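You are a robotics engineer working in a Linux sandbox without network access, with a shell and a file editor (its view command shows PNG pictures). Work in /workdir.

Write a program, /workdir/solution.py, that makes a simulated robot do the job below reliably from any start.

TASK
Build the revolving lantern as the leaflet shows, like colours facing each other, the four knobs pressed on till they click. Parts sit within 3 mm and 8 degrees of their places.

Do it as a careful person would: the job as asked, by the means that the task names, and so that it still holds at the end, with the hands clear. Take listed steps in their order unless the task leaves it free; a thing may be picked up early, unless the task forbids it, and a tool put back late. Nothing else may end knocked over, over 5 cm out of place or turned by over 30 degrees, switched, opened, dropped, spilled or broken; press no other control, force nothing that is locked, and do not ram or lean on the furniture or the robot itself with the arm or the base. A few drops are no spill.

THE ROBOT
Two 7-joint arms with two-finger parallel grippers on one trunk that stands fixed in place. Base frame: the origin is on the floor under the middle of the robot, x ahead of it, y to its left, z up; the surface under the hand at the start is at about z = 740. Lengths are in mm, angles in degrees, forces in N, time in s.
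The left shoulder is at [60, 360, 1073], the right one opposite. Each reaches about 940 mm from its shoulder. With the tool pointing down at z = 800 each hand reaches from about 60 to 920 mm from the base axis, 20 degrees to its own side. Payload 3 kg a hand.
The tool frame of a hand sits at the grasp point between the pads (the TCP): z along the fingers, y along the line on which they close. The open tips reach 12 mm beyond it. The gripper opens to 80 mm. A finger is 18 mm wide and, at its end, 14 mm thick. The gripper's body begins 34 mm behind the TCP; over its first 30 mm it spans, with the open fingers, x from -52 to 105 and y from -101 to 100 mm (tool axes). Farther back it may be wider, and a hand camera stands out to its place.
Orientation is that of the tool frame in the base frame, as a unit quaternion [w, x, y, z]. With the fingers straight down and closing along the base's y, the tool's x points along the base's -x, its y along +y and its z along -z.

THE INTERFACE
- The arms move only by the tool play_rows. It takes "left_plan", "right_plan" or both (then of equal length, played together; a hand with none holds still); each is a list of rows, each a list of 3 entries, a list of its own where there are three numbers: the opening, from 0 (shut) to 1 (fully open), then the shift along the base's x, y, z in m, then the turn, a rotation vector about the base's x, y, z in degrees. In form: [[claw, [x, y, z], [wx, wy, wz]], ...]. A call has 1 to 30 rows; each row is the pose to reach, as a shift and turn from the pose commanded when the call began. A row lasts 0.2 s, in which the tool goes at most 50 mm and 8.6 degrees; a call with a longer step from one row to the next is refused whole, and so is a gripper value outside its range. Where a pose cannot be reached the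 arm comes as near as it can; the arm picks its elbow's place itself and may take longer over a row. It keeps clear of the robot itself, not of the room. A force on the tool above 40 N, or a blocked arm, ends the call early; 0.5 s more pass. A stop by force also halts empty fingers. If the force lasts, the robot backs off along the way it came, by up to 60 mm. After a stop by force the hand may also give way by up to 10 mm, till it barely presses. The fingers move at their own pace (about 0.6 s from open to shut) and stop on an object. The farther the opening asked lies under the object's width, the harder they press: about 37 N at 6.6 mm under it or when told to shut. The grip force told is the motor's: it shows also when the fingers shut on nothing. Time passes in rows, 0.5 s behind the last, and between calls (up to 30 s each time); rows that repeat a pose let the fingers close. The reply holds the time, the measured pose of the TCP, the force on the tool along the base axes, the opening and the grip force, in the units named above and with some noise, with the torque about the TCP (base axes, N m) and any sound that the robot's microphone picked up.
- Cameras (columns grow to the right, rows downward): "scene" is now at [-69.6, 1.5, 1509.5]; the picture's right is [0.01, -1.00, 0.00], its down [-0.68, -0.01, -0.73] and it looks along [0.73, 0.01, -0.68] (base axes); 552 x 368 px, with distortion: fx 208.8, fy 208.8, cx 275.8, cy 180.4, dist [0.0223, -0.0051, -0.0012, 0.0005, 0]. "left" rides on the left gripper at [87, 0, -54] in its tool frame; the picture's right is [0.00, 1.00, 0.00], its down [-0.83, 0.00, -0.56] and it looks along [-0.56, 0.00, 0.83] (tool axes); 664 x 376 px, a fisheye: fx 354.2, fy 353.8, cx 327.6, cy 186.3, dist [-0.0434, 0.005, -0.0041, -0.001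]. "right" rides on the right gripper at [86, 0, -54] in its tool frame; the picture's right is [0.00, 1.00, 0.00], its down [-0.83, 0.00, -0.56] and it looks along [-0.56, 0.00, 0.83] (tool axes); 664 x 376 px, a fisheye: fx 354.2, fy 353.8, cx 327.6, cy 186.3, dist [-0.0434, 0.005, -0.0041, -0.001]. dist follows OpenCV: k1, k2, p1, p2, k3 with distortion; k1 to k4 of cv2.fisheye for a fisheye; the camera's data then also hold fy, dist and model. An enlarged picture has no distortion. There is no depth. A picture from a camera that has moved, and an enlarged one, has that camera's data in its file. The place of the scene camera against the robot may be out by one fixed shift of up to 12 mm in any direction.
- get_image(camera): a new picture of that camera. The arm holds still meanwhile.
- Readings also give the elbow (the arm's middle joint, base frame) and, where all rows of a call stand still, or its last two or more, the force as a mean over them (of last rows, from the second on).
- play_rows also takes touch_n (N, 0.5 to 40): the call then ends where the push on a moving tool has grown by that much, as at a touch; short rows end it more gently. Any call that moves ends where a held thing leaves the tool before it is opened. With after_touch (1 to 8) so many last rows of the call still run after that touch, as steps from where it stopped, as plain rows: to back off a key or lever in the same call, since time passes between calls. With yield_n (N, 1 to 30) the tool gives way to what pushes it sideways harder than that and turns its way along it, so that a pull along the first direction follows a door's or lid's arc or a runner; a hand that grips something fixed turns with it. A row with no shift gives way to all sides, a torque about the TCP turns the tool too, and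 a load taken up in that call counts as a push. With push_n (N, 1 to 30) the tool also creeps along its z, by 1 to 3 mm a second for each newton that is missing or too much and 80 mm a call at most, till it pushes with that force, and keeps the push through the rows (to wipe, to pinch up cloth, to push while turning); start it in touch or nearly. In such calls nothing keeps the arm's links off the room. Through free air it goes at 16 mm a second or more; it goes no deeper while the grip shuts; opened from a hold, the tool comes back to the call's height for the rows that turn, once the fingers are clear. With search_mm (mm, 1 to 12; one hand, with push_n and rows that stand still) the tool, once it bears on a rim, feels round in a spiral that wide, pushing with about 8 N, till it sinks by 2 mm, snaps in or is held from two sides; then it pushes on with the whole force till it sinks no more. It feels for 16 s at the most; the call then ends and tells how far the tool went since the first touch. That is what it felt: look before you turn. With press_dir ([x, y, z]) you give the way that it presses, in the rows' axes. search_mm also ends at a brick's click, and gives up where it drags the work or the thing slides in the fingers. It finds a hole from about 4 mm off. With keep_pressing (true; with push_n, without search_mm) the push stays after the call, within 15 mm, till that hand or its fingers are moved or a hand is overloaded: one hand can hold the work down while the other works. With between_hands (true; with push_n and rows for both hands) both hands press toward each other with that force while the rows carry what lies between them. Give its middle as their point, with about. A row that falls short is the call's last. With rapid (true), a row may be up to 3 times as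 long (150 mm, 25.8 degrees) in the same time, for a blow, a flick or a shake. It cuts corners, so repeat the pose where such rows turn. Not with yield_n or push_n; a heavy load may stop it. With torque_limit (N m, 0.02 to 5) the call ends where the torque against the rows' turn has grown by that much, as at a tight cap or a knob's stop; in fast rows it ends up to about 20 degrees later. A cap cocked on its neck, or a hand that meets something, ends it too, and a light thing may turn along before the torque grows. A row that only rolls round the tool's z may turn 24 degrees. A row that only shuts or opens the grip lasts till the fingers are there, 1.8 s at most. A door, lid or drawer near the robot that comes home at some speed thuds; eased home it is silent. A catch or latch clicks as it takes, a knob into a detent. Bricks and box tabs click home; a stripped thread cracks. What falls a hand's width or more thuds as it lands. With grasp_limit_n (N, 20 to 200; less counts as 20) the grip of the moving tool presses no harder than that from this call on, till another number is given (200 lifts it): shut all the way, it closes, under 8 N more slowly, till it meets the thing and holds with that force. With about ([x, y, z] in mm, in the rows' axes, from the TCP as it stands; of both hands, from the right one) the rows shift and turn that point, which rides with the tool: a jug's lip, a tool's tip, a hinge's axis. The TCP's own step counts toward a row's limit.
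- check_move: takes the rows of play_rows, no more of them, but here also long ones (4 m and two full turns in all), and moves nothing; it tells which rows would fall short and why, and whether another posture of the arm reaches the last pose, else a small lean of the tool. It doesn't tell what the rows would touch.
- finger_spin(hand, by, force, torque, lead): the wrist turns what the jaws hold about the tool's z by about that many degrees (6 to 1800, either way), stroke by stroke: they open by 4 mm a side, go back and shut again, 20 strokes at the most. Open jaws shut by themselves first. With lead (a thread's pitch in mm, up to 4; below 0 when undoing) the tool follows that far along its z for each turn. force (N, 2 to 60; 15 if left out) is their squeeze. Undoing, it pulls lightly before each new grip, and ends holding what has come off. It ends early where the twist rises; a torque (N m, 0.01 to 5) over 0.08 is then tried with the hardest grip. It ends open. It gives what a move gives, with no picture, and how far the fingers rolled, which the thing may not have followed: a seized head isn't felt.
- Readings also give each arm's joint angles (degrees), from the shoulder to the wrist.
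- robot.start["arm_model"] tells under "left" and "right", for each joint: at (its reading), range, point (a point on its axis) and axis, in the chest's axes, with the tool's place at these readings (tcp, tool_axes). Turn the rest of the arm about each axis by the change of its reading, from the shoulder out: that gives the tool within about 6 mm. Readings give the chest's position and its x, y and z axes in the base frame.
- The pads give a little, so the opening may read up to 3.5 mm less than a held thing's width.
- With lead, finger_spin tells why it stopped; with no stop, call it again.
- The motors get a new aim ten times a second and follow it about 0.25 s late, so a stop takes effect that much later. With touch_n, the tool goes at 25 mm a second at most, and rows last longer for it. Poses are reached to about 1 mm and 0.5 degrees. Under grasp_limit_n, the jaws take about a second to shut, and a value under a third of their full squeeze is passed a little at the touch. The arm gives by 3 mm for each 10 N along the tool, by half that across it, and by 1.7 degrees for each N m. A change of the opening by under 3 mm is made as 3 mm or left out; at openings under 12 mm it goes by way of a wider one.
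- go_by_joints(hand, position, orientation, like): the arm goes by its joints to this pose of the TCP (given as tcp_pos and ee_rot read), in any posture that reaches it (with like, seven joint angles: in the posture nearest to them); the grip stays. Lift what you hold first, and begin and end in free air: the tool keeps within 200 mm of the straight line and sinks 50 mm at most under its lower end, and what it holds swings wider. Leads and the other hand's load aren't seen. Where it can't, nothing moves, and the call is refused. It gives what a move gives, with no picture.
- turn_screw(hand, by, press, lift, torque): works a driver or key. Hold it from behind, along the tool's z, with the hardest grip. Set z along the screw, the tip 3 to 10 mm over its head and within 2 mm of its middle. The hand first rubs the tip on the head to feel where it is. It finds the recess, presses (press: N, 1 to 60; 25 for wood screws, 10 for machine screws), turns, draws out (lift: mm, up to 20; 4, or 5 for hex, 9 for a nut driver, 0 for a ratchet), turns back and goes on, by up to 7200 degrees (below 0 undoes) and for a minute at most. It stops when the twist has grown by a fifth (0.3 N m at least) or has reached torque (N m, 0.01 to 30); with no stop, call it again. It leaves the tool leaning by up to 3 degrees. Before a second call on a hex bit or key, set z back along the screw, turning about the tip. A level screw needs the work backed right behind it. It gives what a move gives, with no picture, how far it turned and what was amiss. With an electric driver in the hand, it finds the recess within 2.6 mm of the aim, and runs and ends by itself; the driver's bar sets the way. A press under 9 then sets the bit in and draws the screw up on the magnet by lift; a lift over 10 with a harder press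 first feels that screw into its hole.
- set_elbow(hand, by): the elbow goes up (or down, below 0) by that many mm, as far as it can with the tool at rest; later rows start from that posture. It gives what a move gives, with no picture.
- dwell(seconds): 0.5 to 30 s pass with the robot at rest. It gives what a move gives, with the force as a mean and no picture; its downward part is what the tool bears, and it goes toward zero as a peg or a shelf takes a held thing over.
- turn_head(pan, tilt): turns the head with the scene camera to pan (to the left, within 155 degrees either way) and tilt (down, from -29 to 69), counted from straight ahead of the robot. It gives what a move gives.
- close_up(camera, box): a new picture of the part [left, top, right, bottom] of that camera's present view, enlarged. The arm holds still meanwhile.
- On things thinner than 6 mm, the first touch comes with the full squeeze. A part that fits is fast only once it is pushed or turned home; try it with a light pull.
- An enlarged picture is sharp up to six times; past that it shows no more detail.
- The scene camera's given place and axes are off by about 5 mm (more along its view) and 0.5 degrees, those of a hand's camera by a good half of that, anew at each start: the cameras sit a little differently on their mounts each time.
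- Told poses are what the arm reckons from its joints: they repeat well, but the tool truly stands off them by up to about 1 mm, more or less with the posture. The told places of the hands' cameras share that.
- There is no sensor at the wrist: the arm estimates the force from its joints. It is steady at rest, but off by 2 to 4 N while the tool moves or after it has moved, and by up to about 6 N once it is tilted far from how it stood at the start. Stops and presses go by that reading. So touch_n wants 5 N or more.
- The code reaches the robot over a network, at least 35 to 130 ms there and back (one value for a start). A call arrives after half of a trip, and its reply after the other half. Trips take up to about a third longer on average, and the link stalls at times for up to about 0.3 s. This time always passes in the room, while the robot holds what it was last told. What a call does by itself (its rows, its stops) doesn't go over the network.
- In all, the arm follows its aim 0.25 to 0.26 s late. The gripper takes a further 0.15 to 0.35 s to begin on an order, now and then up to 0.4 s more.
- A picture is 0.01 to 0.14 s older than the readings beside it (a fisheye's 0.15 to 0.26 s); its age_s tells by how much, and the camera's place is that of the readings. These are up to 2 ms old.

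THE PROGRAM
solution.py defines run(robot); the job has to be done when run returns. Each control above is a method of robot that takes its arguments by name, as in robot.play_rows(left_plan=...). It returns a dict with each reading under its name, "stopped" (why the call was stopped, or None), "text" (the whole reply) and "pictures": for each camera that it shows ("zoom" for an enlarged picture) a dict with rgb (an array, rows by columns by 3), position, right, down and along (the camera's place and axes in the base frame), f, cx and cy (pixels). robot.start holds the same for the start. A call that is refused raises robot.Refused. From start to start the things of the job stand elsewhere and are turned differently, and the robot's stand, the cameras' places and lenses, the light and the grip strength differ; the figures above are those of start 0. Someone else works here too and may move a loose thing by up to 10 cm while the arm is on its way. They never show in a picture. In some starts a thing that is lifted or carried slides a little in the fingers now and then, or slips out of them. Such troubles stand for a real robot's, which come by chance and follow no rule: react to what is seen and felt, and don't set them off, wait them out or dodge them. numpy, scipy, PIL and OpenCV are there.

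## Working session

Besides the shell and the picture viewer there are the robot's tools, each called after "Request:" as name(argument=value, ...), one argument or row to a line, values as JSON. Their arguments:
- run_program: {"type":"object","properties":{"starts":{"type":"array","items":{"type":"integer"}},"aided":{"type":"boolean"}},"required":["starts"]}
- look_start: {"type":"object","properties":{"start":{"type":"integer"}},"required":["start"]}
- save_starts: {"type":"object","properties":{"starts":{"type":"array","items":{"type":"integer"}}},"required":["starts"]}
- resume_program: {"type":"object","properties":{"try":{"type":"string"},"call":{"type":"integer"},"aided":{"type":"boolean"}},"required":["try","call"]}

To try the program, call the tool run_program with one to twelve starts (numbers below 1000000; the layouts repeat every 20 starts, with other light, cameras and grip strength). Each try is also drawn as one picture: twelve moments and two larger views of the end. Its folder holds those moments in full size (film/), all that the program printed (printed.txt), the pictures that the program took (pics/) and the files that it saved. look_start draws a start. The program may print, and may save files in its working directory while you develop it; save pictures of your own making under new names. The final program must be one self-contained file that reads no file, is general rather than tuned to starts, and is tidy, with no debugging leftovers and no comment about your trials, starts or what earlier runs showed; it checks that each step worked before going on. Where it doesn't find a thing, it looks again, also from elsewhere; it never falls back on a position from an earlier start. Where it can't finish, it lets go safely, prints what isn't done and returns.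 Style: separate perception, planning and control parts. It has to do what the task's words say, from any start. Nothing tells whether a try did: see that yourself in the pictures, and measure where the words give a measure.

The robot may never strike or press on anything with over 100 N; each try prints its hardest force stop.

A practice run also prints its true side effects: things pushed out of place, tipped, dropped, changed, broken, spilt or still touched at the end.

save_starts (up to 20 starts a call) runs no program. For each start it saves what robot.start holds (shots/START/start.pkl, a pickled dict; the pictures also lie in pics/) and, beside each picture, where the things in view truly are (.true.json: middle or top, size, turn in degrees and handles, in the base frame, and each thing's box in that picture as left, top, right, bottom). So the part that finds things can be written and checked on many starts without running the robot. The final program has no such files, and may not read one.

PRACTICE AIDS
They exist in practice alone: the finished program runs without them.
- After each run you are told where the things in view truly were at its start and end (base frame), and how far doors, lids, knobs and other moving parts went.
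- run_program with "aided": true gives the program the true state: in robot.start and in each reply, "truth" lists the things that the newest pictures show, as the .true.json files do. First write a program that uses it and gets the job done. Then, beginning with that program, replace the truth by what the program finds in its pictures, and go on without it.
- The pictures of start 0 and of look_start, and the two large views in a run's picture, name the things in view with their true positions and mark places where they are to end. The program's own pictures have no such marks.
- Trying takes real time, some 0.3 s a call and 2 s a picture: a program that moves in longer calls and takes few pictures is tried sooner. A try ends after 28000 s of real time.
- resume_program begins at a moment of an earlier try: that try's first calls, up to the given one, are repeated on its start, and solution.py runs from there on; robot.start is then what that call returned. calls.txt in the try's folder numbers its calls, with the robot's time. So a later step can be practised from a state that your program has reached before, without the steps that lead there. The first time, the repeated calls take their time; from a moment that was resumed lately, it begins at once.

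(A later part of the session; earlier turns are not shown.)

```bash
cd /workdir && cat src/f_planning.py
```

```text
# =============================================================================
# Planning: reach, clearance, grasps and paths
# =============================================================================

class ArmModel:
    """Kinematics of one arm, for many poses at once."""

    STRETCH_LIMIT = 42.0

    def __init__(self, start, side):
        self.side, model = side, start["arm_model"][side]
        chest = pose(start["chest position"], axes=np.array(start["chest axes"], float).T)
        self.zero = np.array(model["at"], float)
        self.limits = np.array(model["range"], float)
        self.limits[3, 0] = self.STRETCH_LIMIT
        self.points = moved(chest, model["point"])
        self.axes = unit(np.array(model["axis"], float) @ chest[:3, :3].T)
        self.tool = chest @ pose(model["tcp"], axes=np.array(model["tool_axes"], float).T)
        self.shoulder = self.points[0]
        self.sense = np.sign(self.axes[0, 2])

    def forward(self, joints):
        """Tool positions and axes, and each joint's point and axis."""
        axes, shift = np.tile(np.eye(3), (len(joints), 1, 1)), np.zeros((len(joints), 3))
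        points, directions = [], []
        for k in range(7):
            points.append(axes @ self.points[k] + shift)
            directions.append(axes @ self.axes[k])
            axes = axes @ turn(np.outer(joints[:, k] - self.zero[k], self.axes[k]))
            shift = points[-1] - axes @ self.points[k]
        return axes @ self.tool[:3, 3] + shift, axes @ self.tool[:3, :3], np.stack(points, 1), np.stack(directions, 1)

    def bearing(self, tool):
        return np.degrees(np.arctan2(tool[1, 3] - self.shoulder[1], tool[0, 3] - self.shoulder[0]))

    def heading(self, tool):
        """The tool's yaw, counted the way round that the last joint can go."""
        middle = self.bearing(tool) - self.sense * self.limits[6].mean()
        return middle + wrapped(np.degrees(np.arctan2(-tool[0, 1], tool[1, 1])) - middle)

    def solve(self, tools):
        """Elbow-up postures for the tool poses, and the degrees left to the nearest joint limit."""
        tools = np.array(tools)
        bearings = np.array([self.bearing(tool) for tool in tools])
        rolls = bearings - np.array([self.heading(tool) for tool in tools])
        joints = np.tile([0.0, 25, 0, 105, 0, 50, 0], (len(tools), 1))
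        joints[:, 0], joints[:, 6] = self.sense * bearings, self.sense * rolls
        low, high = self.limits.T
        for _ in range(30):
            position, axes, points, directions = self.forward(joints)
            twist = Rotation.from_matrix(tools[:, :3, :3] @ axes.transpose(0, 2, 1)).as_rotvec()
            error = np.concatenate([(tools[:, :3, 3] - position) / 300, twist], 1)
            rates = np.concatenate([np.cross(directions, position[:, None] - points) / 300, directions], 2)
            wish = np.maximum(low + 30 - joints, 0) - np.maximum(joints - high + 30, 0)
            wish[:, 2] -= joints[:, 2] * 0.5
            wish = np.radians(wish) * 0.4
            rest = error - np.einsum("bjk,bj->bk", rates, wish)
            gram = rates.transpose(0, 2, 1) @ rates + 2e-4 * np.eye(6)
            step = np.degrees(wish + (rates @ np.linalg.solve(gram, rest[..., None]))[..., 0])
            joints = joints + step * np.minimum(1, 20 / np.abs(step).max(1, keepdims=True).clip(1e-9))
            joints[:, 3] = np.maximum(joints[:, 3], self.STRETCH_LIMIT - 10)
        spare = np.minimum(joints - low, high - joints).min(1)
        return joints, np.where(np.linalg.norm(error, axis=1) < 0.01, spare, -99.0)

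    def forearm(self, joints):
        """Points along the underside of the wrist and forearm."""
        points = self.forward(joints)[2]
        elbow, wrist = points[:, 3], points[:, 5]
        line = wrist[:, None] + np.linspace(0, 0.5, 6)[:, None] * (elbow - wrist)[:, None]
        angles = np.arange(12) * np.pi / 6
        bowl = np.concatenate([np.c_[r * np.cos(angles), r * np.sin(angles), np.full(12, z)]
                               for r, z in ((25, -72), (55, -55), (75, -20))])
        return (line[:, :, None] + bowl).reshape(len(joints), -1, 3)


def box_skin(low, high, step=6.0):
    ticks = [np.linspace(a, b, int((b - a) / step) + 2) for a, b in zip(low, high)]
    grid = np.stack(np.meshgrid(*ticks), -1).reshape(-1, 3)
    return grid[np.any(np.isclose(grid, low) | np.isclose(grid, high), axis=1)]


def tube_skin(radius, low, high, step=8.0):
    angles = np.linspace(0, 2 * np.pi, int(2 * np.pi * radius / step), endpoint=False)
    return np.array([(radius * np.cos(a), radius * np.sin(a), z) for a in angles for z in np.arange(low, high, step)])


HAND_SKIN = np.concatenate([
    box_skin((-19, -102, -70), (19, 102, -34)), box_skin((-23, -102, -126), (23, 104, -70), 8),
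    box_skin((-52, -17, -80), (-19, 17, -42)), box_skin((76, -13, -78), (108, 13, -44)),
    box_skin((19, -6, -96), (80, 6, -70)), box_skin((-27, -92, -152), (27, -40, -110), 8),
    tube_skin(33, -108, -86), tube_skin(46, -240, -104)])


def finger_skin(width):
    finger = box_skin((-9.5, 0, -34), (9.5, 14.5, 12), 4)
    finger[:, 1] += width / 2 + np.interp(-finger[:, 2], (6, 23), (0, 11.5))
    return np.concatenate([finger, finger * (1, -1, 1)])


def mesh_skin(mesh, step=8.0):
    return np.concatenate([box_skin(rings.min((0, 1)), rings.max((0, 1)) + 1e-3, step) for rings, _ in mesh.pieces])


class Relief:
    """The heights of everything on the table, widened by several margins.

    Above the level `cruise` a hand is safe even from things that somebody has moved.
    """

    CELL, ORIGIN, SHAPE = 1.5, np.array([300.0, -650.0]), (600, 900)
    MARGINS = (1.5, 3.0, 4.5, 6.0, 9.0, 12.0, 18.0)

    def __init__(self, bodies):
        heights = np.zeros(self.SHAPE, np.float32)
        pieces = [moved(at, rings).reshape(-1, 3) for mesh, at in bodies for rings, _ in mesh.pieces]
        for piece in sorted(pieces, key=lambda corners: corners[:, 2].max()):
            cells = np.rint((piece[:, 1::-1] - self.ORIGIN[::-1]) / self.CELL).astype(np.int32)
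            cv2.fillConvexPoly(heights, cv2.convexHull(cells), float(piece[:, 2].max()))
        self.cruise = 9 + max(moved(at, mesh.corners)[:, 2].max() for mesh, at in bodies if mesh is not LEAFLET.mesh)
        self.layers = {}
        for margin in self.MARGINS:
            size = 2 * int(margin / self.CELL) + 1
            wider = cv2.dilate(heights, cv2.getStructuringElement(cv2.MORPH_ELLIPSE, (size, size)))
            self.layers[margin] = np.maximum(wider + margin / 2, TABLE_Z + 1.0)

    def lift(self, points, margin):
        """How far each set of points has to rise to keep this margin."""
        cells = np.rint((points[..., :2] - self.ORIGIN) / self.CELL).astype(int).clip(0, np.array(self.SHAPE) - 1)
        return (self.layers[margin][cells[..., 0], cells[..., 1]] - points[..., 2]).max(-1)

    def climb(self, points):
        """How far each set of points has to rise to the cruising level."""
        return self.cruise - points[..., 2].min(-1)

    def clearance(self, points):
        return max([0.0] + list(itertools.takewhile(lambda margin: self.lift(points, margin) <= 0, self.MARGINS)))


def likenesses(kind, at):
    """The poses in which a part looks the same as at `at`."""
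    return [at @ pose(yaw=angle) for angle in np.arange(0, 360, kind.period or 15)]


def grasp_of(kind, point, pitch):
    return pose(point, axes=tool_axes(kind.grip_yaw, pitch))


@dataclass
class Stance:
    """A tool pose, the part's pose that goes with it, and how comfortable it is (1 at best, below 0 unusable)."""
    tool: np.ndarray
    part: np.ndarray
    ease: float


def best_stance(model, relief, parts, grasp, opening, rise):
    """Among equivalent poses of a part, the one where the hand has most room and reach, also `rise` mm higher."""
    skin = np.concatenate([HAND_SKIN, finger_skin(opening)])
    tools = [part @ grasp for part in parts]
    usable = [k for k, tool in enumerate(tools) if abs(tool[2, 1]) < 0.15 and tool[2, 2] < -0.45]
    best = Stance(tools[0], parts[0], -9.0)
    if not usable:
        return best
    joints, spare = model.solve([raised(tools[k], height) for height in (0, rise) for k in usable])
    for k, joint_spare, forearm in zip(usable, spare.reshape(2, -1).min(0), model.forearm(joints)):
        if joint_spare < 0:
            continue
        room = relief.clearance(np.concatenate([moved(tools[k], skin), forearm]))
        twist = abs(wrapped(model.heading(tools[k]) - model.bearing(tools[k])))
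        ease = min((room - 2) / 7, joint_spare / 18, 1.0) - twist / 2000
        if ease > best.ease:
            best = Stance(tools[k], parts[k], ease)
    return best


@dataclass
class Transfer:
    """How one hand takes a part and sets it down: the tool in the part's frame, and the two stances."""
    side: str
    part: Thing
    grasp: np.ndarray
    pick: Stance
    place: Stance
    ease: float


def transfers(model, relief, part, goal, rise):
    """Yields the ways for one arm to take a part to the goal, in the order of preference."""
    kind = part.kind
    for point, pitch in itertools.product(kind.grips, kind.pitches):
        grasp = grasp_of(kind, point, pitch)
        pick = best_stance(model, relief, likenesses(kind, part.at), grasp, kind.opening, 70)
        if pick.ease > 0:
            place = best_stance(model, relief, likenesses(kind, goal), grasp, kind.opening, rise)
            if place.ease > 0:
                yield Transfer(model.side, part, grasp, pick, place, min(pick.ease, place.ease))


def plan_transfer(models, bench, parts, goal, rise):
    """The first comfortable transfer of one of the parts to the goal, else the least cramped, else None."""
    best = None
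    for part in sorted(parts, key=lambda part: distance(part.at, goal)):
        relief = Relief(bench.bodies(without=part))
        for model in sorted(models, key=lambda model: -model.shoulder[1] * (part.at[1, 3] + 0.3 * goal[1, 3] - 20)):
            for transfer in transfers(model, relief, part, goal, rise):
                best = transfer if best is None or transfer.ease > best.ease else best
                if best.ease > 0.5:
                    return best
            if best and best.ease > 0.25:
                return best
    return best


def plan_step(models, bench):
    """A transfer for the leaflet's next step, or None."""
    kind, seat = STEPS[len(bench.built)]
    parts = [part for part in bench.loose if part.kind is kind]
    return plan_transfer(models, bench, parts, bench.base.at @ seat, kind.entry + 12)


def plan_relay(models, bench):
    """A transfer that stands a part on the table so that the next step can take it from there, or None."""
    kind, seat = STEPS[len(bench.built)]
    for part in [part for part in bench.loose if part.kind is kind and kind.stands]:
        midway = (part.at[:2, 3] + (bench.base.at @ seat)[:2, 3]) / 2 - (150, 0)
        for spot in itertools.islice(free_spots(bench, part, [], midway), 0, 24, 3):
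            transfer = plan_transfer(models, bench, [part], spot, 30)
            if transfer and plan_step(models, bench.imagine(gone=[part], new=[Thing(kind, transfer.place.part)])):
                return transfer
    return None


def plan_route(model, relief, start, end, skin, steps=24):
    """Tool poses from start to end that pass over everything; `skin` is what the hand carries, in its frame."""
    share = np.linspace(0, 1, steps + 1)
    headings = model.heading(start), model.heading(end)
    leans = [pose(axes=turn([0, 0, -heading]) @ at[:3, :3]) for heading, at in zip(headings, (start, end))]
    line = [pose(blend(start, end, s)[:3, 3], np.interp(s, (0, 1), headings)) @ blend(*leans, s) for s in share]
    from_ends = np.minimum(share, 1 - share) * (distance(start, end) + 2 * abs(headings[1] - headings[0]))
    margins = np.where(from_ends > 45, 18.0, 4.5)
    climbs = relief.climb(np.array([moved(at, skin) for at in line]))
    inward = unit((model.shoulder - line[steps // 2][:3, 3]) * (1, 1, 0))
    best = None
    for ramp, bow in ((1, 0), (70, 0), (70, 40), (100, 80), (200, 130), (400, 190)):
        path = [shifted(at, bow * np.sin(np.pi * s) * inward) for at, s in zip(line, share)]
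        forearms = model.forearm(model.solve(path)[0])
        needs = [relief.lift(np.concatenate([moved(at, skin), forearm]), margin)
                 for at, forearm, margin in zip(path, forearms, margins)]
        needs = np.maximum(needs, climbs * np.minimum(from_ends / ramp, 1)).clip(0)
        path = [raised(at, lift) for at, lift in zip(path, arch_over(ndimage.maximum_filter1d(needs, 3)))]
        spare = model.solve(path)[1].min()
        if best is None or spare > best[0]:
            best = spare, [start, *path, end]
        if spare > -4:
            break
    return best[1]


def arch_over(heights):
    """The lowest concave line that lies on or above the heights."""
    index, arch = np.arange(len(heights)), np.array(heights, float)
    for first, last in itertools.combinations(index, 2):
        chord = np.interp(index, (first, last), (heights[first], heights[last]), left=0, right=0)
        arch = np.maximum(arch, chord)
    return arch


def viewpoint(camera_mount, target, reach, heading, pitch, off_axis=34.0):
    """The tool pose from which the hand's camera sees the target `reach` mm away, `off_axis` from the tool's z."""
    axes = tool_axes(heading, pitch)
    sight = reach * np.array([-np.sin(np.radians(off_axis)), 0, np.cos(np.radians(off_axis))])
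    return pose(target - axes @ (camera_mount[:3, 3] + sight), axes=axes)


def first_free(model, relief, tools, opening=80.0):
    """The first of these tool poses that the arm reaches with room to spare, or None."""
    joints, spare = model.solve(tools)
    skin = np.concatenate([HAND_SKIN, finger_skin(opening)])
    for tool, joint_spare, forearm in zip(tools, spare, model.forearm(joints)):
        if joint_spare > 3 and relief.lift(np.concatenate([moved(tool, skin), forearm]), 18.0) <= 0:
            return tool
    return None


def footprint(mesh, at):
    """The outline, seen from above, of a thing."""
    return cv2.convexHull(moved(at, mesh.corners)[:, :2].astype(np.float32))[:, 0]


def gap_between(first, second):
    """How far apart two convex outlines are, at least; below 0 where they overlap."""
    sides = np.concatenate([outline - np.roll(outline, 1, axis=0) for outline in (first, second)])
    directions = unit(np.c_[sides[:, 1], -sides[:, 0]]).T
    a, b = first @ directions, second @ directions
    return float(np.maximum(a.min(0) - b.max(0), b.min(0) - a.max(0)).max())


def swept_by_base(start, end):
    corners = np.concatenate([footprint(BASE.mesh, blend(start, end, share)) for share in (0, 0.5, 1)])
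    return cv2.convexHull(corners)[:, 0]


def reach_at_sites(models, bench, sites):
    """For each site of the base, the least joint degrees to spare in the remaining steps with posts and panels."""
    worst = np.full(len(sites), 90.0)
    for kind, seat in STEPS[len(bench.built):]:
        if kind in (POST, RED_PANEL, YELLOW_PANEL):
            model = models[0 if kind is POST else 1]
            grasp = grasp_of(kind, kind.grips[0], 25)
            tools = [at @ grasp for site in sites for at in likenesses(kind, raised(site @ seat, kind.entry + 10))]
            worst = np.minimum(worst, model.solve(tools)[1].reshape(len(sites), -1).max(1))
    return worst


def rehearse(models, bench):
    """The least ease with which the remaining posts and panels get from their racks to their seats."""
    worst = 1.0
    for kind, seat in STEPS[len(bench.built):]:
        used = [part for part in bench.loose if part.kind is kind][:1]
        if kind in (POST, RED_PANEL, YELLOW_PANEL) and any(part.rack for part in used):
            transfer = plan_step(models, bench)
            if not transfer:
                return -1.0
            used, worst = [transfer.part], min(worst, transfer.ease)
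        bench = bench.imagine(gone=used, built=[Thing(kind, seat)])
    return worst


def open_sites(bench):
    """(effort, site, things in the way) for the places where the base could be slid, the easiest first."""
    now = bench.base.at
    outlines = {thing: footprint(*thing.body) for thing in bench.fixtures + bench.loose if not thing.held}
    gaps_now = {thing: gap_between(footprint(*bench.base.body), outline) for thing, outline in outlines.items()}
    options = [(0.0, now, [])]
    for dx, dy in itertools.product(range(-260, 101, 13), range(-195, 196, 13)):
        site = shifted(now, (dx, dy, 0))
        if 630 < site[0, 3] < 780 and abs(site[1, 3]) < 100 and np.hypot(dx, dy) > 20:
            swept, final = swept_by_base(now, site), footprint(BASE.mesh, site)
            in_way = [thing for thing, outline in outlines.items()
                      if gap_between(swept, outline) < min(10, gaps_now[thing] - 1)
                      or gap_between(final, outline) < (36 if thing.kind in (KNOB, LIGHT) else 18)]
            if all(thing.kind.stands and not thing.rack for thing in in_way):
                effort = np.hypot(dx, dy) / 80 + sum(0.5 if thing.kind is KNOB else 2.5 for thing in in_way)
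                options.append((effort, site, in_way))
    return sorted(options, key=lambda option: option[0])


def plan_site(models, bench):
    """Where to build: a pose of the base within easy reach, near where it stands, and the things in its way."""
    options, tried = open_sites(bench), []
    for first in range(0, len(options), 20):
        batch = options[first:first + 20]
        for (_, site, in_way), spare in zip(batch, reach_at_sites(models, bench, [option[1] for option in batch])):
            if spare > 9 and len(tried) < 10 and all(distance(site, other) > 20 for _, other, _ in tried):
                tried.append((rehearse(models, bench.imagine(site=site, gone=in_way)), site, in_way))
                if tried[-1][0] > 0.25:
                    return site, in_way
    return max(tried, key=lambda trial: trial[0], default=options[0])[1:]


def plan_slide(model, relief, bench, site):
    """A grasp for sliding the base, and its width: on the boss or the top's handle, else on a rod."""
    base, kinds = bench.base.at, [part.kind for part in bench.built]
    holds = [] if SPINDLE in kinds else [(BASE, pose())]
    holds += [(TOP, part.at) for part in bench.built if part.kind is TOP]
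    handles = [(like @ grasp_of(kind, kind.grips[0], pitch), kind.width)
               for kind, at in holds for pitch in kind.pitches for like in likenesses(kind, at)]
    way = (inverse(base) @ site)[:3, 3]
    rods = sorted(corner_seats(ROD_TOP - 2), key=lambda rod: -rod[:3, 3] @ way)
    handles += [(rod @ pose(axes=tool_axes(model.bearing(base) - yaw_of(base), pitch)), 6.0)
                for rod in rods[:3] for pitch in (20, 35) if TOP not in kinds]
    for grasp, width in handles:
        if best_stance(model, relief, [base], grasp, width + 10, 60).ease > 0 and model.solve([site @ grasp])[1] > 3:
            return grasp, width
    return None


def free_spots(bench, part, keep_out, near):
    """Poses on the table, the nearest first, where a part can stand well clear of everything else."""
    outlines = [footprint(*body) for body in bench.bodies(part)] + list(keep_out)
    spots = [pose((x, y, TABLE_Z), yaw_of(part.at) if part.kind is TOP else 0) for x in range(540, 760, 20) for y in range(-420, 480, 20)]
    spots.sort(key=lambda spot: np.linalg.norm(spot[:2, 3] - near))
    for spot in spots:
        outline = footprint(part.kind.mesh, spot)
        if outline[:, 0].min() > 525 and all(gap_between(outline, other) > 38 for other in outlines):
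            yield spot
```

```bash
cd /workdir && cat src/h_scout.py src/i_job.py dev/trace.py
```

```text
# =============================================================================
# Control: taking the cameras about, so that the belief about the bench stays true
# =============================================================================

PARKS = {"left": pose((430, 540, 1080), axes=tool_axes(0)), "right": pose((430, -520, 1080), axes=tool_axes(0))}
WATCH_HEADINGS = {"left": -55.0, "right": 58.0}
SEARCH_SPOTS = [(x, y, TABLE_Z) for y in (0, 280, -250) for x in (650, 880)]


class Scout:
    def __init__(self, robot, arms, bench):
        self.arms, self.bench = arms, bench
        self.head = HeadCamera(robot)

    def other(self, arm):
        return next(other for other in self.arms if other is not arm)

    def relief(self, without=None):
        return Relief(self.bench.bodies(without))

    def look(self, arm, *bodies):
        view = arm.camera.view(arm.tool, np.concatenate([moved(at, mesh.corners) for mesh, at in bodies]))
        view.blinds = arm.blinds(own=True) + self.other(arm).blinds(own=False)
        return view

    def park(self, *arms):
        for arm in arms or self.arms:
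            if distance(arm.tool, PARKS[arm.side]) > 10:
                arm.travel(self.relief(), PARKS[arm.side], rest=0)

    def go_to_view(self, arm, target, options):
        """Takes the camera to the first free one of these (reach, heading, pitch) round the target, if there is one."""
        relief = self.relief()
        tool = first_free(arm.model, relief, [viewpoint(arm.camera.mount, target, *option) for option in options])
        if tool is not None and (distance(tool, arm.tool) > 25 or angle_between(tool, arm.tool) > 5):
            arm.claw = 1.0
            arm.travel(relief, tool)
        return tool is not None

    def keep_watch(self, arm):
        """Posts the idle hand where its camera overlooks the lantern from the side."""
        if arm.part or not self.go_to_view(arm, self.bench.base.at[:3, 3] + 110 * UP, [
                (reach, WATCH_HEADINGS[arm.side], pitch, 58 - pitch)
                for reach in (440, 400, 480) for pitch in (32, 24, 40)]):
            self.park(arm)

    # ---- the whole table --------------------------------------------------------

    def look_round(self):
        """Finds everything anew: from the head, and with a hand's camera what the head does not see."""
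        bench = self.bench
        self.park()
        for thing in bench.on_table():
            thing.lost = True
        find_lost(self.head.views(), bench)
        last_seen = [thing.at[:3, 3] for thing in bench.missing() if thing.at[0, 3] > SEARCH_LOW[0]]
        for spot, arm in itertools.product(last_seen + SEARCH_SPOTS, self.arms):
            if bench.missing() and not arm.part:
                self.search_about(arm, np.array(spot))
        if bench.missing():
            raise Setback("not found: " + ", ".join(thing.kind.name for thing in bench.missing()))

    def search_about(self, arm, spot):
        self.park(self.other(arm))
        bearing = arm.model.bearing(pose(spot))
        if self.go_to_view(arm, spot, [(reach, bearing, pitch, 30) for pitch in (-10, 5, 20) for reach in (450, 400)]):
            view = arm.camera.view(arm.tool, spot[None], border=230)
            view.blinds = arm.blinds(own=True)
            find_lost([view], self.bench)

    def calibrate(self):
        """Measures how the three cameras truly sit, by looking at the bare base."""
        for arm in self.arms:
            self.calibrate_hand(arm)
            self.keep_watch(arm)
        self.track_lantern([self.look(arm, self.bench.base.body) for arm in self.arms])
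        if not self.head.calibrate(self.bench.base.at):
            raise Setback("the head's camera does not see the base")

    def calibrate_hand(self, arm):
        base, views, fits = self.bench.base, [], []
        inward = 1 if arm.side == "right" else -1
        for reach, swing, pitch in ((400, 75, 0), (330, 20, 0), (400, -35, 0), (430, 20, 28)):
            bearing = arm.model.bearing(base.at)
            self.go_to_view(arm, base.at[:3, 3] + 45 * UP, [
                (reach + more, bearing + inward * swing * share, pitch + lean)
                for share in (1, 0.8, 0.5) for lean in (0, 12, 24) for more in (0, 50)])
            view = self.look(arm, base.body, (BASE.mesh, base.at @ pose(yaw=45)))
            if not views:
                found = Chart([view]).find(BASE.mesh, (*base.at[:2, 3] - 60, -90), (*base.at[:2, 3] + 60, 90))
                base.at = found.at if found else base.at
            views.append(view)
            fits.append(fit_pose([view], BASE.mesh, base.at, (5, 5, 4, 0.5, 0.5, 0.8), others=self.bench.surroundings()))
            if fits[-1].support < 0.5:
                raise Setback("the base is not where it stood")
        found = arm.camera.calibrate(views, fits)
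        if found is None:
            raise Setback("the views of the base do not agree")
        base.at = found

    def sort_panels(self, arm):
        """Looks at the panels' faces at a slant and tells the two red ones from the two yellow ones."""
        panels = [part for part in self.bench.loose if part.kind is PANEL]
        rack = panels[0].rack
        for swings in ((50, 40, -40), (-35, 25), (70, 30)):
            self.go_to_view(arm, rack.at[:3, 3] + 80 * UP, [(reach, yaw_of(rack.at) + swing, pitch) for swing in swings
                                                            for pitch in (5, 18) for reach in (330, 400)])
            view = self.look(arm, *[panel.body for panel in panels])
            for panel in panels:
                panel.at = fit_pose([view], PANEL.mesh, panel.at, (3, 3, 0.1, 2, 0.1, 1.5), frame=panel.at,
                                    others=self.bench.bodies(panel)).at
            shares, counts = np.array([redness(view, self.bench, panel) for panel in panels]).T
            order = np.argsort(shares)
            if counts.min() >= 15 and shares[order[2]] - shares[order[1]] > 0.25:
                for rank, index in enumerate(order):
                    panels[index].kind = RED_PANEL if rank >= 2 else YELLOW_PANEL
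                return
        raise Setback("the panels' colours could not be told")

    # ---- close measurements -----------------------------------------------------

    def track_lantern(self, views, leeway=2.0):
        for spread in (leeway, 4 * leeway):
            fit = fit_lantern(views, self.bench, (spread, spread, 0, 0, 0, spread / 2))
            if fit.support > 0.5:
                self.bench.base.at = pose((*fit.at[:2, 3], TABLE_Z), yaw_of(fit.at))
                return
        raise Setback("the lantern is not where it stood")

    def locate(self, arm, part):
        """Measures with the hand's own camera just where a loose part stands."""
        view, kind = self.look(arm, part.body), part.kind
        lean = 1.0 if part.rack else 0.0
        for scale in (1, 2.5):
            spread = scale * np.array([4, 4, 0.05, lean, lean / 2, 2.5 if kind.period else 0])
            fit = fit_pose([view], kind.mesh, part.at, spread, frame=part.at, others=self.bench.bodies(part))
            if fit.support > 0.4:
                part.at, part.misses = fit.at, 0
                return
        part.misses += 1
        raise Setback(f"the {kind.name} is not where it stood")

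    def lantern_views(self, arm, body):
        """Pictures of the lantern and of one more body from both hands, laid true to the lantern."""
        lookers = [arm] if self.other(arm).part else [self.other(arm), arm]
        views = [self.look(looker, body, self.bench.base.body) for looker in lookers]
        self.track_lantern(views)
        for view in views:
            anchor(view, self.bench)
        return views

    def measure_hold(self, arm):
        """Measures how the part sits in the fingers above the lantern."""
        kind, held = arm.part.kind, arm.tool @ arm.hold
        views = self.lantern_views(arm, (kind.mesh, held))
        for view in views:
            view.blinds = [(mesh, at) for mesh, at in view.blinds if mesh is not kind.mesh]
        frame = pose(arm.tool[:3, 3], axes=held[:3, :3])
        for scale in (1, 4):
            spread = scale * np.array([1.5, 1.5, 1.5, 1.2, 1.2, 1.0 if kind.period else 0])
            fit = fit_pose(views, kind.mesh, held, spread, frame=frame, others=self.bench.bodies())
            if fit.support > 0.55:
                arm.hold = inverse(arm.tool) @ fit.at
                return
        raise Setback(f"the {kind.name} does not sit in the fingers as it should")

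    def inspect(self, arm, part):
        """Fits a built part where it should be. Gives the fit, with the pose in the base's frame."""
        views = self.lantern_views(arm, (part.kind.mesh, self.bench.base.at @ part.at))
        at = self.bench.base.at @ part.at
        fit = fit_pose(views, part.kind.mesh, at, (1, 1, 2, 0.7, 0.7, 2 if part.kind.period else 0), frame=at,
                       others=self.bench.bodies(part))
        return Fit(inverse(self.bench.base.at) @ fit.at, fit.support, fit.covariance)


# =============================================================================
# The job
# =============================================================================

class Job:
    SETBACK_LIMIT = 2

    def __init__(self, robot):
        self.robot, self.bench = robot, Bench()
        self.arms = [Arm(robot, side) for side in ("left", "right")]
        self.models = [arm.model for arm in self.arms]
        self.scout = Scout(robot, self.arms, self.bench)
        self.calibrated, self.surveyed = False, False
        self.site = None

    # ---- taking a part and putting it down --------------------------------------

    def pick(self, transfer):
        """Looks at the part from above everything, and again from close by, then grips and lifts it."""
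        arm, part = next(arm for arm in self.arms if arm.side == transfer.side), transfer.part
        kind, grasp, relief = part.kind, transfer.grasp, self.scout.relief()
        self.scout.keep_watch(self.scout.other(arm))
        part.at = transfer.pick.part
        headroom = kind.height - grasp[2, 3] + 26
        span = np.linalg.norm(kind.mesh.corners[:, :2], axis=1).max()
        arm.claw = kind.opening / 80
        arm.travel(relief, arm.aloft(relief, lengthwise(raised(part.at @ grasp, headroom), -25 - 0.8 * span)))
        self.scout.locate(arm, part)
        if arm.tool[2, 3] - (part.at @ grasp)[2, 3] > headroom + 80:
            arm.descend(raised(part.at @ grasp, headroom + 0.8 * span))
            self.scout.locate(arm, part)
        arm.descend(part.at @ grasp)
        arm.shut(kind.squeeze)
        if not arm.feels(kind.width):
            arm.open(kind.opening)
            arm.glide(raised(arm.tool, headroom))
            raise Setback(f"the fingers missed the {kind.name}")
        arm.part, arm.hold, part.held = part, inverse(grasp), True
        if arm.glide(shifted(arm.tool, part.at[:3, 2] * LIFTS.get(kind, 30)), step=10, rest=0):
            raise Setback(f"the {kind.name} did not come up")
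        return arm

    def put_down(self, arm, spot):
        part, relief, target = arm.part, self.scout.relief(), spot @ inverse(arm.hold)
        arm.travel(relief, arm.aloft(relief, target))
        arm.descend(raised(target, 10))
        arm.lower(16, careful=[(0, 16)], touch=5)
        part.at, part.rack = pose((*(arm.tool @ arm.hold)[:2, 3], TABLE_Z), yaw_of(arm.tool @ arm.hold)), None
        self.let_go(arm)

    def let_go(self, arm):
        kind = arm.part.kind
        headroom = kind.height + (arm.tool @ arm.hold)[2, 3] - arm.tool[2, 3] + 26
        arm.part.held, arm.part = False, None
        arm.open(kind.opening)
        arm.glide(raised(arm.tool, headroom + (ROD_TOP - BASE_FLOOR - POST_LENGTH if kind is POST else 0)), rest=2)

    def set_aside(self, part, keep_out):
        for spot in itertools.islice(free_spots(self.bench, part, keep_out, part.at[:2, 3]), 10):
            transfer = plan_transfer(self.models, self.bench, [part], spot, 30)
            if transfer:
                self.put_down(self.pick(transfer), transfer.place.part)
                return
        raise Setback(f"there is no free place for the {part.kind.name}")

    # ---- bringing the base within reach ------------------------------------------

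    def base_is_at(self, site):
        return site is not None and distance(self.bench.base.at, site) < 12 and angle_between(self.bench.base.at, site) < 5

    def draw_base_near(self):
        """Slides the base to where both arms reach all round it."""
        for _ in range(4):
            site, in_way = plan_site(self.models, self.bench)
            if self.base_is_at(site):
                break
            for part in in_way:
                self.set_aside(part, [swept_by_base(self.bench.base.at, site)])
            self.slide_base(site)
            if self.base_is_at(site):
                break
        self.site = self.bench.base.at

    def slide_base(self, site):
        base, relief = self.bench.base, self.scout.relief()
        plans = [(arm, *plan) for arm in self.arms
                 if not arm.part and (plan := plan_slide(arm.model, relief, self.bench, site))]
        if not plans:
            raise Setback("the base is out of reach")
        arm, grasp, width = max(plans, key=lambda plan: plan[2])
        self.scout.keep_watch(self.scout.other(arm))
        arm.claw = (width + 10) / 80
        arm.travel(relief, arm.aloft(relief, raised(base.at @ grasp, 40)))
        self.scout.lantern_views(arm, base.body)
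        arm.descend(base.at @ grasp)
        arm.shut()
        if arm.feels(width):
            arm.glide(shifted(arm.tool, (site - base.at)[:3, 3]), step=6)
            base.at = arm.tool @ inverse(grasp)
        arm.open(width + 10)
        arm.glide(arm.aloft(relief, raised(arm.tool, 40)), rest=2)
        self.scout.lantern_views(arm, base.body)

    # ---- building ---------------------------------------------------------------

    def insert(self, arm, seat):
        """Lines the part up over its seat and lowers it; after a miss it looks again and tries anew."""
        kind, relief = arm.part.kind, self.scout.relief()

        def seated():
            return self.bench.base.at @ seat @ inverse(arm.hold)

        def gap():
            return arm.tool[2, 3] - seated()[2, 3]

        hover = kind.entry + 9
        hover += max(relief.lift(moved(raised(self.bench.base.at @ seat, hover), mesh_skin(kind.mesh)), 4.5), 0)
        self.scout.keep_watch(self.scout.other(arm))
        arm.travel(relief, arm.aloft(relief, raised(seated(), hover)))
        if gap() > hover + 25:
            self.scout.measure_hold(arm)
            arm.descend(raised(seated(), hover))
        for attempt in range(4):
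            for _ in range(3):
                self.scout.measure_hold(arm)
                target = raised(seated(), hover)
                if distance(target, arm.tool) < 3 and angle_between(target, arm.tool) < 2:
                    break
                arm.glide(target, rest=2)
            arm.settle(raised(seated(), kind.entry + 4))
            arm.lower(gap() + 6, careful=[(0, 9), (gap() - 8, gap() + 6)])
            if kind is KNOB and gap() < kind.entry - 2.5:
                arm.lower(gap() + 12, careful=[(0, 99)], touch=30)
            if gap() < 2.0:
                return
            arm.glide(raised(arm.tool, hover - gap()), step=10, rest=2)
        raise Setback(f"the {kind.name} would not go in")

    def relay(self, kind):
        """Stands a part on the table, where it can be taken with another grasp or by the other hand."""
        transfer = plan_relay(self.models, self.bench)
        if not transfer:
            raise Setback(f"no grasp serves for the {kind.name}")
        self.put_down(self.pick(transfer), transfer.place.part)

    def add(self, kind, seat):
        goal = self.bench.base.at @ seat
        arm = next((arm for arm in self.arms if arm.part), None)
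        if not arm:
            transfer = plan_step(self.models, self.bench)
            if not transfer:
                return self.relay(kind)
            arm = self.pick(transfer)
        stance = best_stance(arm.model, self.scout.relief(), likenesses(kind, goal), inverse(arm.hold), kind.opening,
                             kind.entry + 12)
        part = Thing(kind, inverse(self.bench.base.at) @ stance.part)
        self.insert(arm, part.at)
        self.bench.loose.remove(arm.part)
        self.bench.built.append(part)
        self.let_go(arm)
        self.scout.inspect(arm, part)

    def next_step(self):
        if not self.surveyed:
            self.scout.look_round()
            self.surveyed = True
        elif not self.calibrated:
            self.scout.calibrate()
            self.calibrated, self.surveyed = True, False
        elif any(part.kind is PANEL for part in self.bench.loose):
            self.scout.sort_panels(self.arms[1])
        elif not self.base_is_at(self.site):
            self.draw_base_near()
        else:
            self.add(*STEPS[len(self.bench.built)])

    def note_slips(self):
        for arm in self.arms:
            if arm.part and not arm.feels(arm.part.kind.width):
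                arm.part.held, arm.part.misses, arm.part = False, 1, None
        for part in self.bench.loose:
            if part.misses > 1:
                part.rack, part.misses = None, 0

    def carry_out(self):
        setbacks = 0
        while len(self.bench.built) < len(STEPS) and setbacks < self.SETBACK_LIMIT:
            try:
                self.next_step()
            except (Setback, self.robot.Refused) as setback:
                print("Setback:", setback)
                setbacks += 1
                self.surveyed = False
                self.note_slips()
        self.scout.park()


def run(robot):
    Job(robot).carry_out()


# ---- development trace (never part of the final program) ----
import time as _time, pickle as _pickle, traceback as _tb, os as _os
np.set_printoptions(precision=2, suppress=True, linewidth=220)
_S = {'depth': 0, 'n': 0, 'calls': 0, 'job': None, 'fit': 0}
_LOG = open('log.txt', 'w')
def _v(x, d=1): return '(' + ' '.join(('%.*f' % (d, y)).replace('-0.' + '0' * d, '0') for y in np.ravel(x)) + ')'
def log(*a): print(' ' * _S['depth'] + ' '.join(_v(x) if isinstance(x, np.ndarray) else str(x) for x in a if not (isinstance(x, str) and not x)), file=_LOG, flush=True)
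def _p(at): return '[%.1f %.1f %.1f|%.1f t%.1f]' % (*at[:3, 3], yaw_of(at), min(tilt_of(at), 180 - tilt_of(at)))
def _short(x):
    if isinstance(x, Arm): return x.side
    if isinstance(x, Kind): return x.name
    if isinstance(x, Thing): return x.kind.name + _p(x.at)
    if isinstance(x, Transfer): return '%s %s pitch %.0f g%s ease %.2f/%.2f' % (x.side, _short(x.part), np.degrees(np.arctan2(-x.grasp[2, 0], -x.grasp[2, 2])), x.grasp[:3, 3], x.pick.ease, x.place.ease)
    if isinstance(x, np.ndarray) and x.shape == (4, 4): return _p(x)
    if isinstance(x, (int, float, str)): return str(x)
    return ''
def _wrap(cls, name):
    f = getattr(cls, name)
    def g(self, *a, **k):
        log(name, *[_short(x) for x in a]); _S['depth'] += 1
        if cls is Job: _S['job'] = self
        try: return f(self, *a, **k)
        except Setback as e:
            if not getattr(e, 'told', 0): log('SETBACK', e); e.told = 1
            raise
        finally: _S['depth'] -= 1
    setattr(cls, name, g)
for _c in (Job, Scout):
  for _n, _f in list(vars(_c).items()):
    if callable(_f) and _n not in ('other', 'relief', 'look', 'go_to_view', 'choose', 'keep_watch', 'track_lantern', 'carry_out', 'next_step', 'base_is_at', 'lantern_views', 'park', 'locate', 'measure_hold', 'inspect', 'let_go', 'note_slips') and not _n.startswith('_') and not _f.__code__.co_flags & 0x20: _wrap(_c, _n)
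class _Pk(_pickle.Pickler):
    def persistent_id(s, o):
        if isinstance(o, _Robot): return 'robot'
        if isinstance(o, Kind): return next(k for k, v in globals().items() if v is o and k.isupper())
        if type(o).__name__ in ('Job', 'Arm', 'ArmModel', 'HandCamera', 'HeadCamera', 'Bench', 'Thing', 'Lookout', 'Watch') or type(o).__module__ == Job.__module__:
            first = id(o) not in s.seen; s.seen[id(o)] = o
            return (type(o).__name__, id(o), dict(vars(o)) if first else None)
class _Un(_pickle.Unpickler):
    def persistent_load(s, p):
        if p == 'robot': return s.robot
        if isinstance(p, str): return globals()[p]
        c = globals()[p[0]]; o = s.seen.setdefault(p[1], c.__new__(c))
        if p[2] is not None: vars(o).update(p[2])
        return o
def _checkpoint(job):
    with open('ck%d.pkl' % (_S['calls'] + _S.get('offset', 0)), 'wb') as f: p = _Pk(f); p.seen = {}; p.dump(job)
    log('== CK', _S['calls'] + _S.get('offset', 0), 'built', len(job.bench.built), 't%.0f' % _S.get('t', 0))
def _restore(robot, blob, offset):
    import io, base64, zlib
    u = _Un(io.BytesIO(zlib.decompress(base64.b64decode(blob)))); u.robot = robot; u.seen = {}
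    _S['offset'] = offset; open('offset', 'w').write(str(offset)); return u.load()
def _ck(name):
    f = getattr(Job, name)
    def g(self, *a, **k): _checkpoint(self); return f(self, *a, **k)
    setattr(Job, name, g)
_ck('next_step')
_fit_pose = fit_pose
def fit_pose(views, mesh, guess, spread, frame=None, others=()):
    f = _fit_pose(views, mesh, guess, spread, frame, others)
    import sys
    who = sys._getframe(1).f_code.co_name
    if who in ('<listcomp>', 'find'): return f
    name = next((k.name for k in globals().values() if isinstance(k, Kind) and k.mesh is mesh), 'lantern')
    _S['fit'] += 1
    log('F%d' % _S['fit'], name, [getattr(v, 'n', 0) for v in views], 'sup %.2f' % f.support, 'd', offset_between(guess, f.at), _p(f.at), '|| sd', _v(np.sqrt(np.diag(f.covariance)), 2))
    def enc(m): return next((k for k, v in globals().items() if isinstance(v, Kind) and v.mesh is m), None) or ('HAND' if m is HAND else list(m.pieces))
    _pickle.dump(dict(views=[dict(n=v.n, camera=v.camera, gains=v.gains, blinds=[(enc(m), a) for m, a in v.blinds]) for v in views], mesh=enc(mesh), guess=guess, spread=spread, frame=frame, others=[(enc(m), a) for m, a in others], at=f.at), _S['fits'])
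    _S['fits'].flush()
    return f
_S['fits'] = open('fits.pkl', 'wb')
_cu = Camera._close_ups
def _close_ups(self, boxes):
    V = _cu(self, boxes)
    for k, v in enumerate(V): v.n, v.gains = _S['calls'] - len(V) + 1 + k, self.gains
    return V
Camera._close_ups = _close_ups
class _Robot:
    def __init__(s, r): s._r = r; s.start = r.start; s.Refused = r.Refused
    def __getattr__(s, name):
        f = getattr(s._r, name)
        def g(**k):
            _S['calls'] += 1
            r = f(**k)
            if 'truth' in r: _S['truth'] = r['truth']
            _S['t'] = r.get('time_s', 0)
            for side in ('left', 'right'):
                if side + '_plan' in k or k.get('hand') == side:
                    rows = k.get(side + '_plan')
                    o = {a: b for a, b in k.items() if not a.endswith('_plan')}
                    log('#%d' % (_S['calls'] + _S.get('offset', 0)), side[0].upper(), *(('n%d' % len(rows), 'c%.2f' % rows[-1][0], np.array(rows[-1][1]) * 1000) if rows else (name,)), *['%s=%s' % (a[:5], b) for a, b in o.items() if not isinstance(b, list)], '>', np.array(r[side + '_tcp_pos']), 'w%.1f' % r[side + '_grip_width'], 'F' + _v(r[side + '_force'], 0), ('STOP' + r['stopped'][14:17]) if r['stopped'] else '', *[l[-70:] for l in r['text'].split('\n') if any(w in l.lower() for w in ('sound', 'hear', 'click', 'thud'))], '|| q' + _v(r[side + '_joint angles'], 0), 't%.0f' % r['time_s'])
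                    if r['stopped'] and 'changed by' not in r['stopped']: log('WHY', r['stopped'][:130])
            return r
        return g
_run = run
def run(robot):
    t = _time.process_time(); w = _time.time()
    try: _run(_Robot(robot))
    except Exception as e: log(_tb.format_exc()); print('EXC', repr(e)[:150])
    log('cpu %.0f wall %.0f' % (_time.process_time() - t, _time.time() - w)); print('calls', _S['calls'], 'cpu %.0f wall %.0f' % (_time.process_time() - t, _time.time() - w))
```

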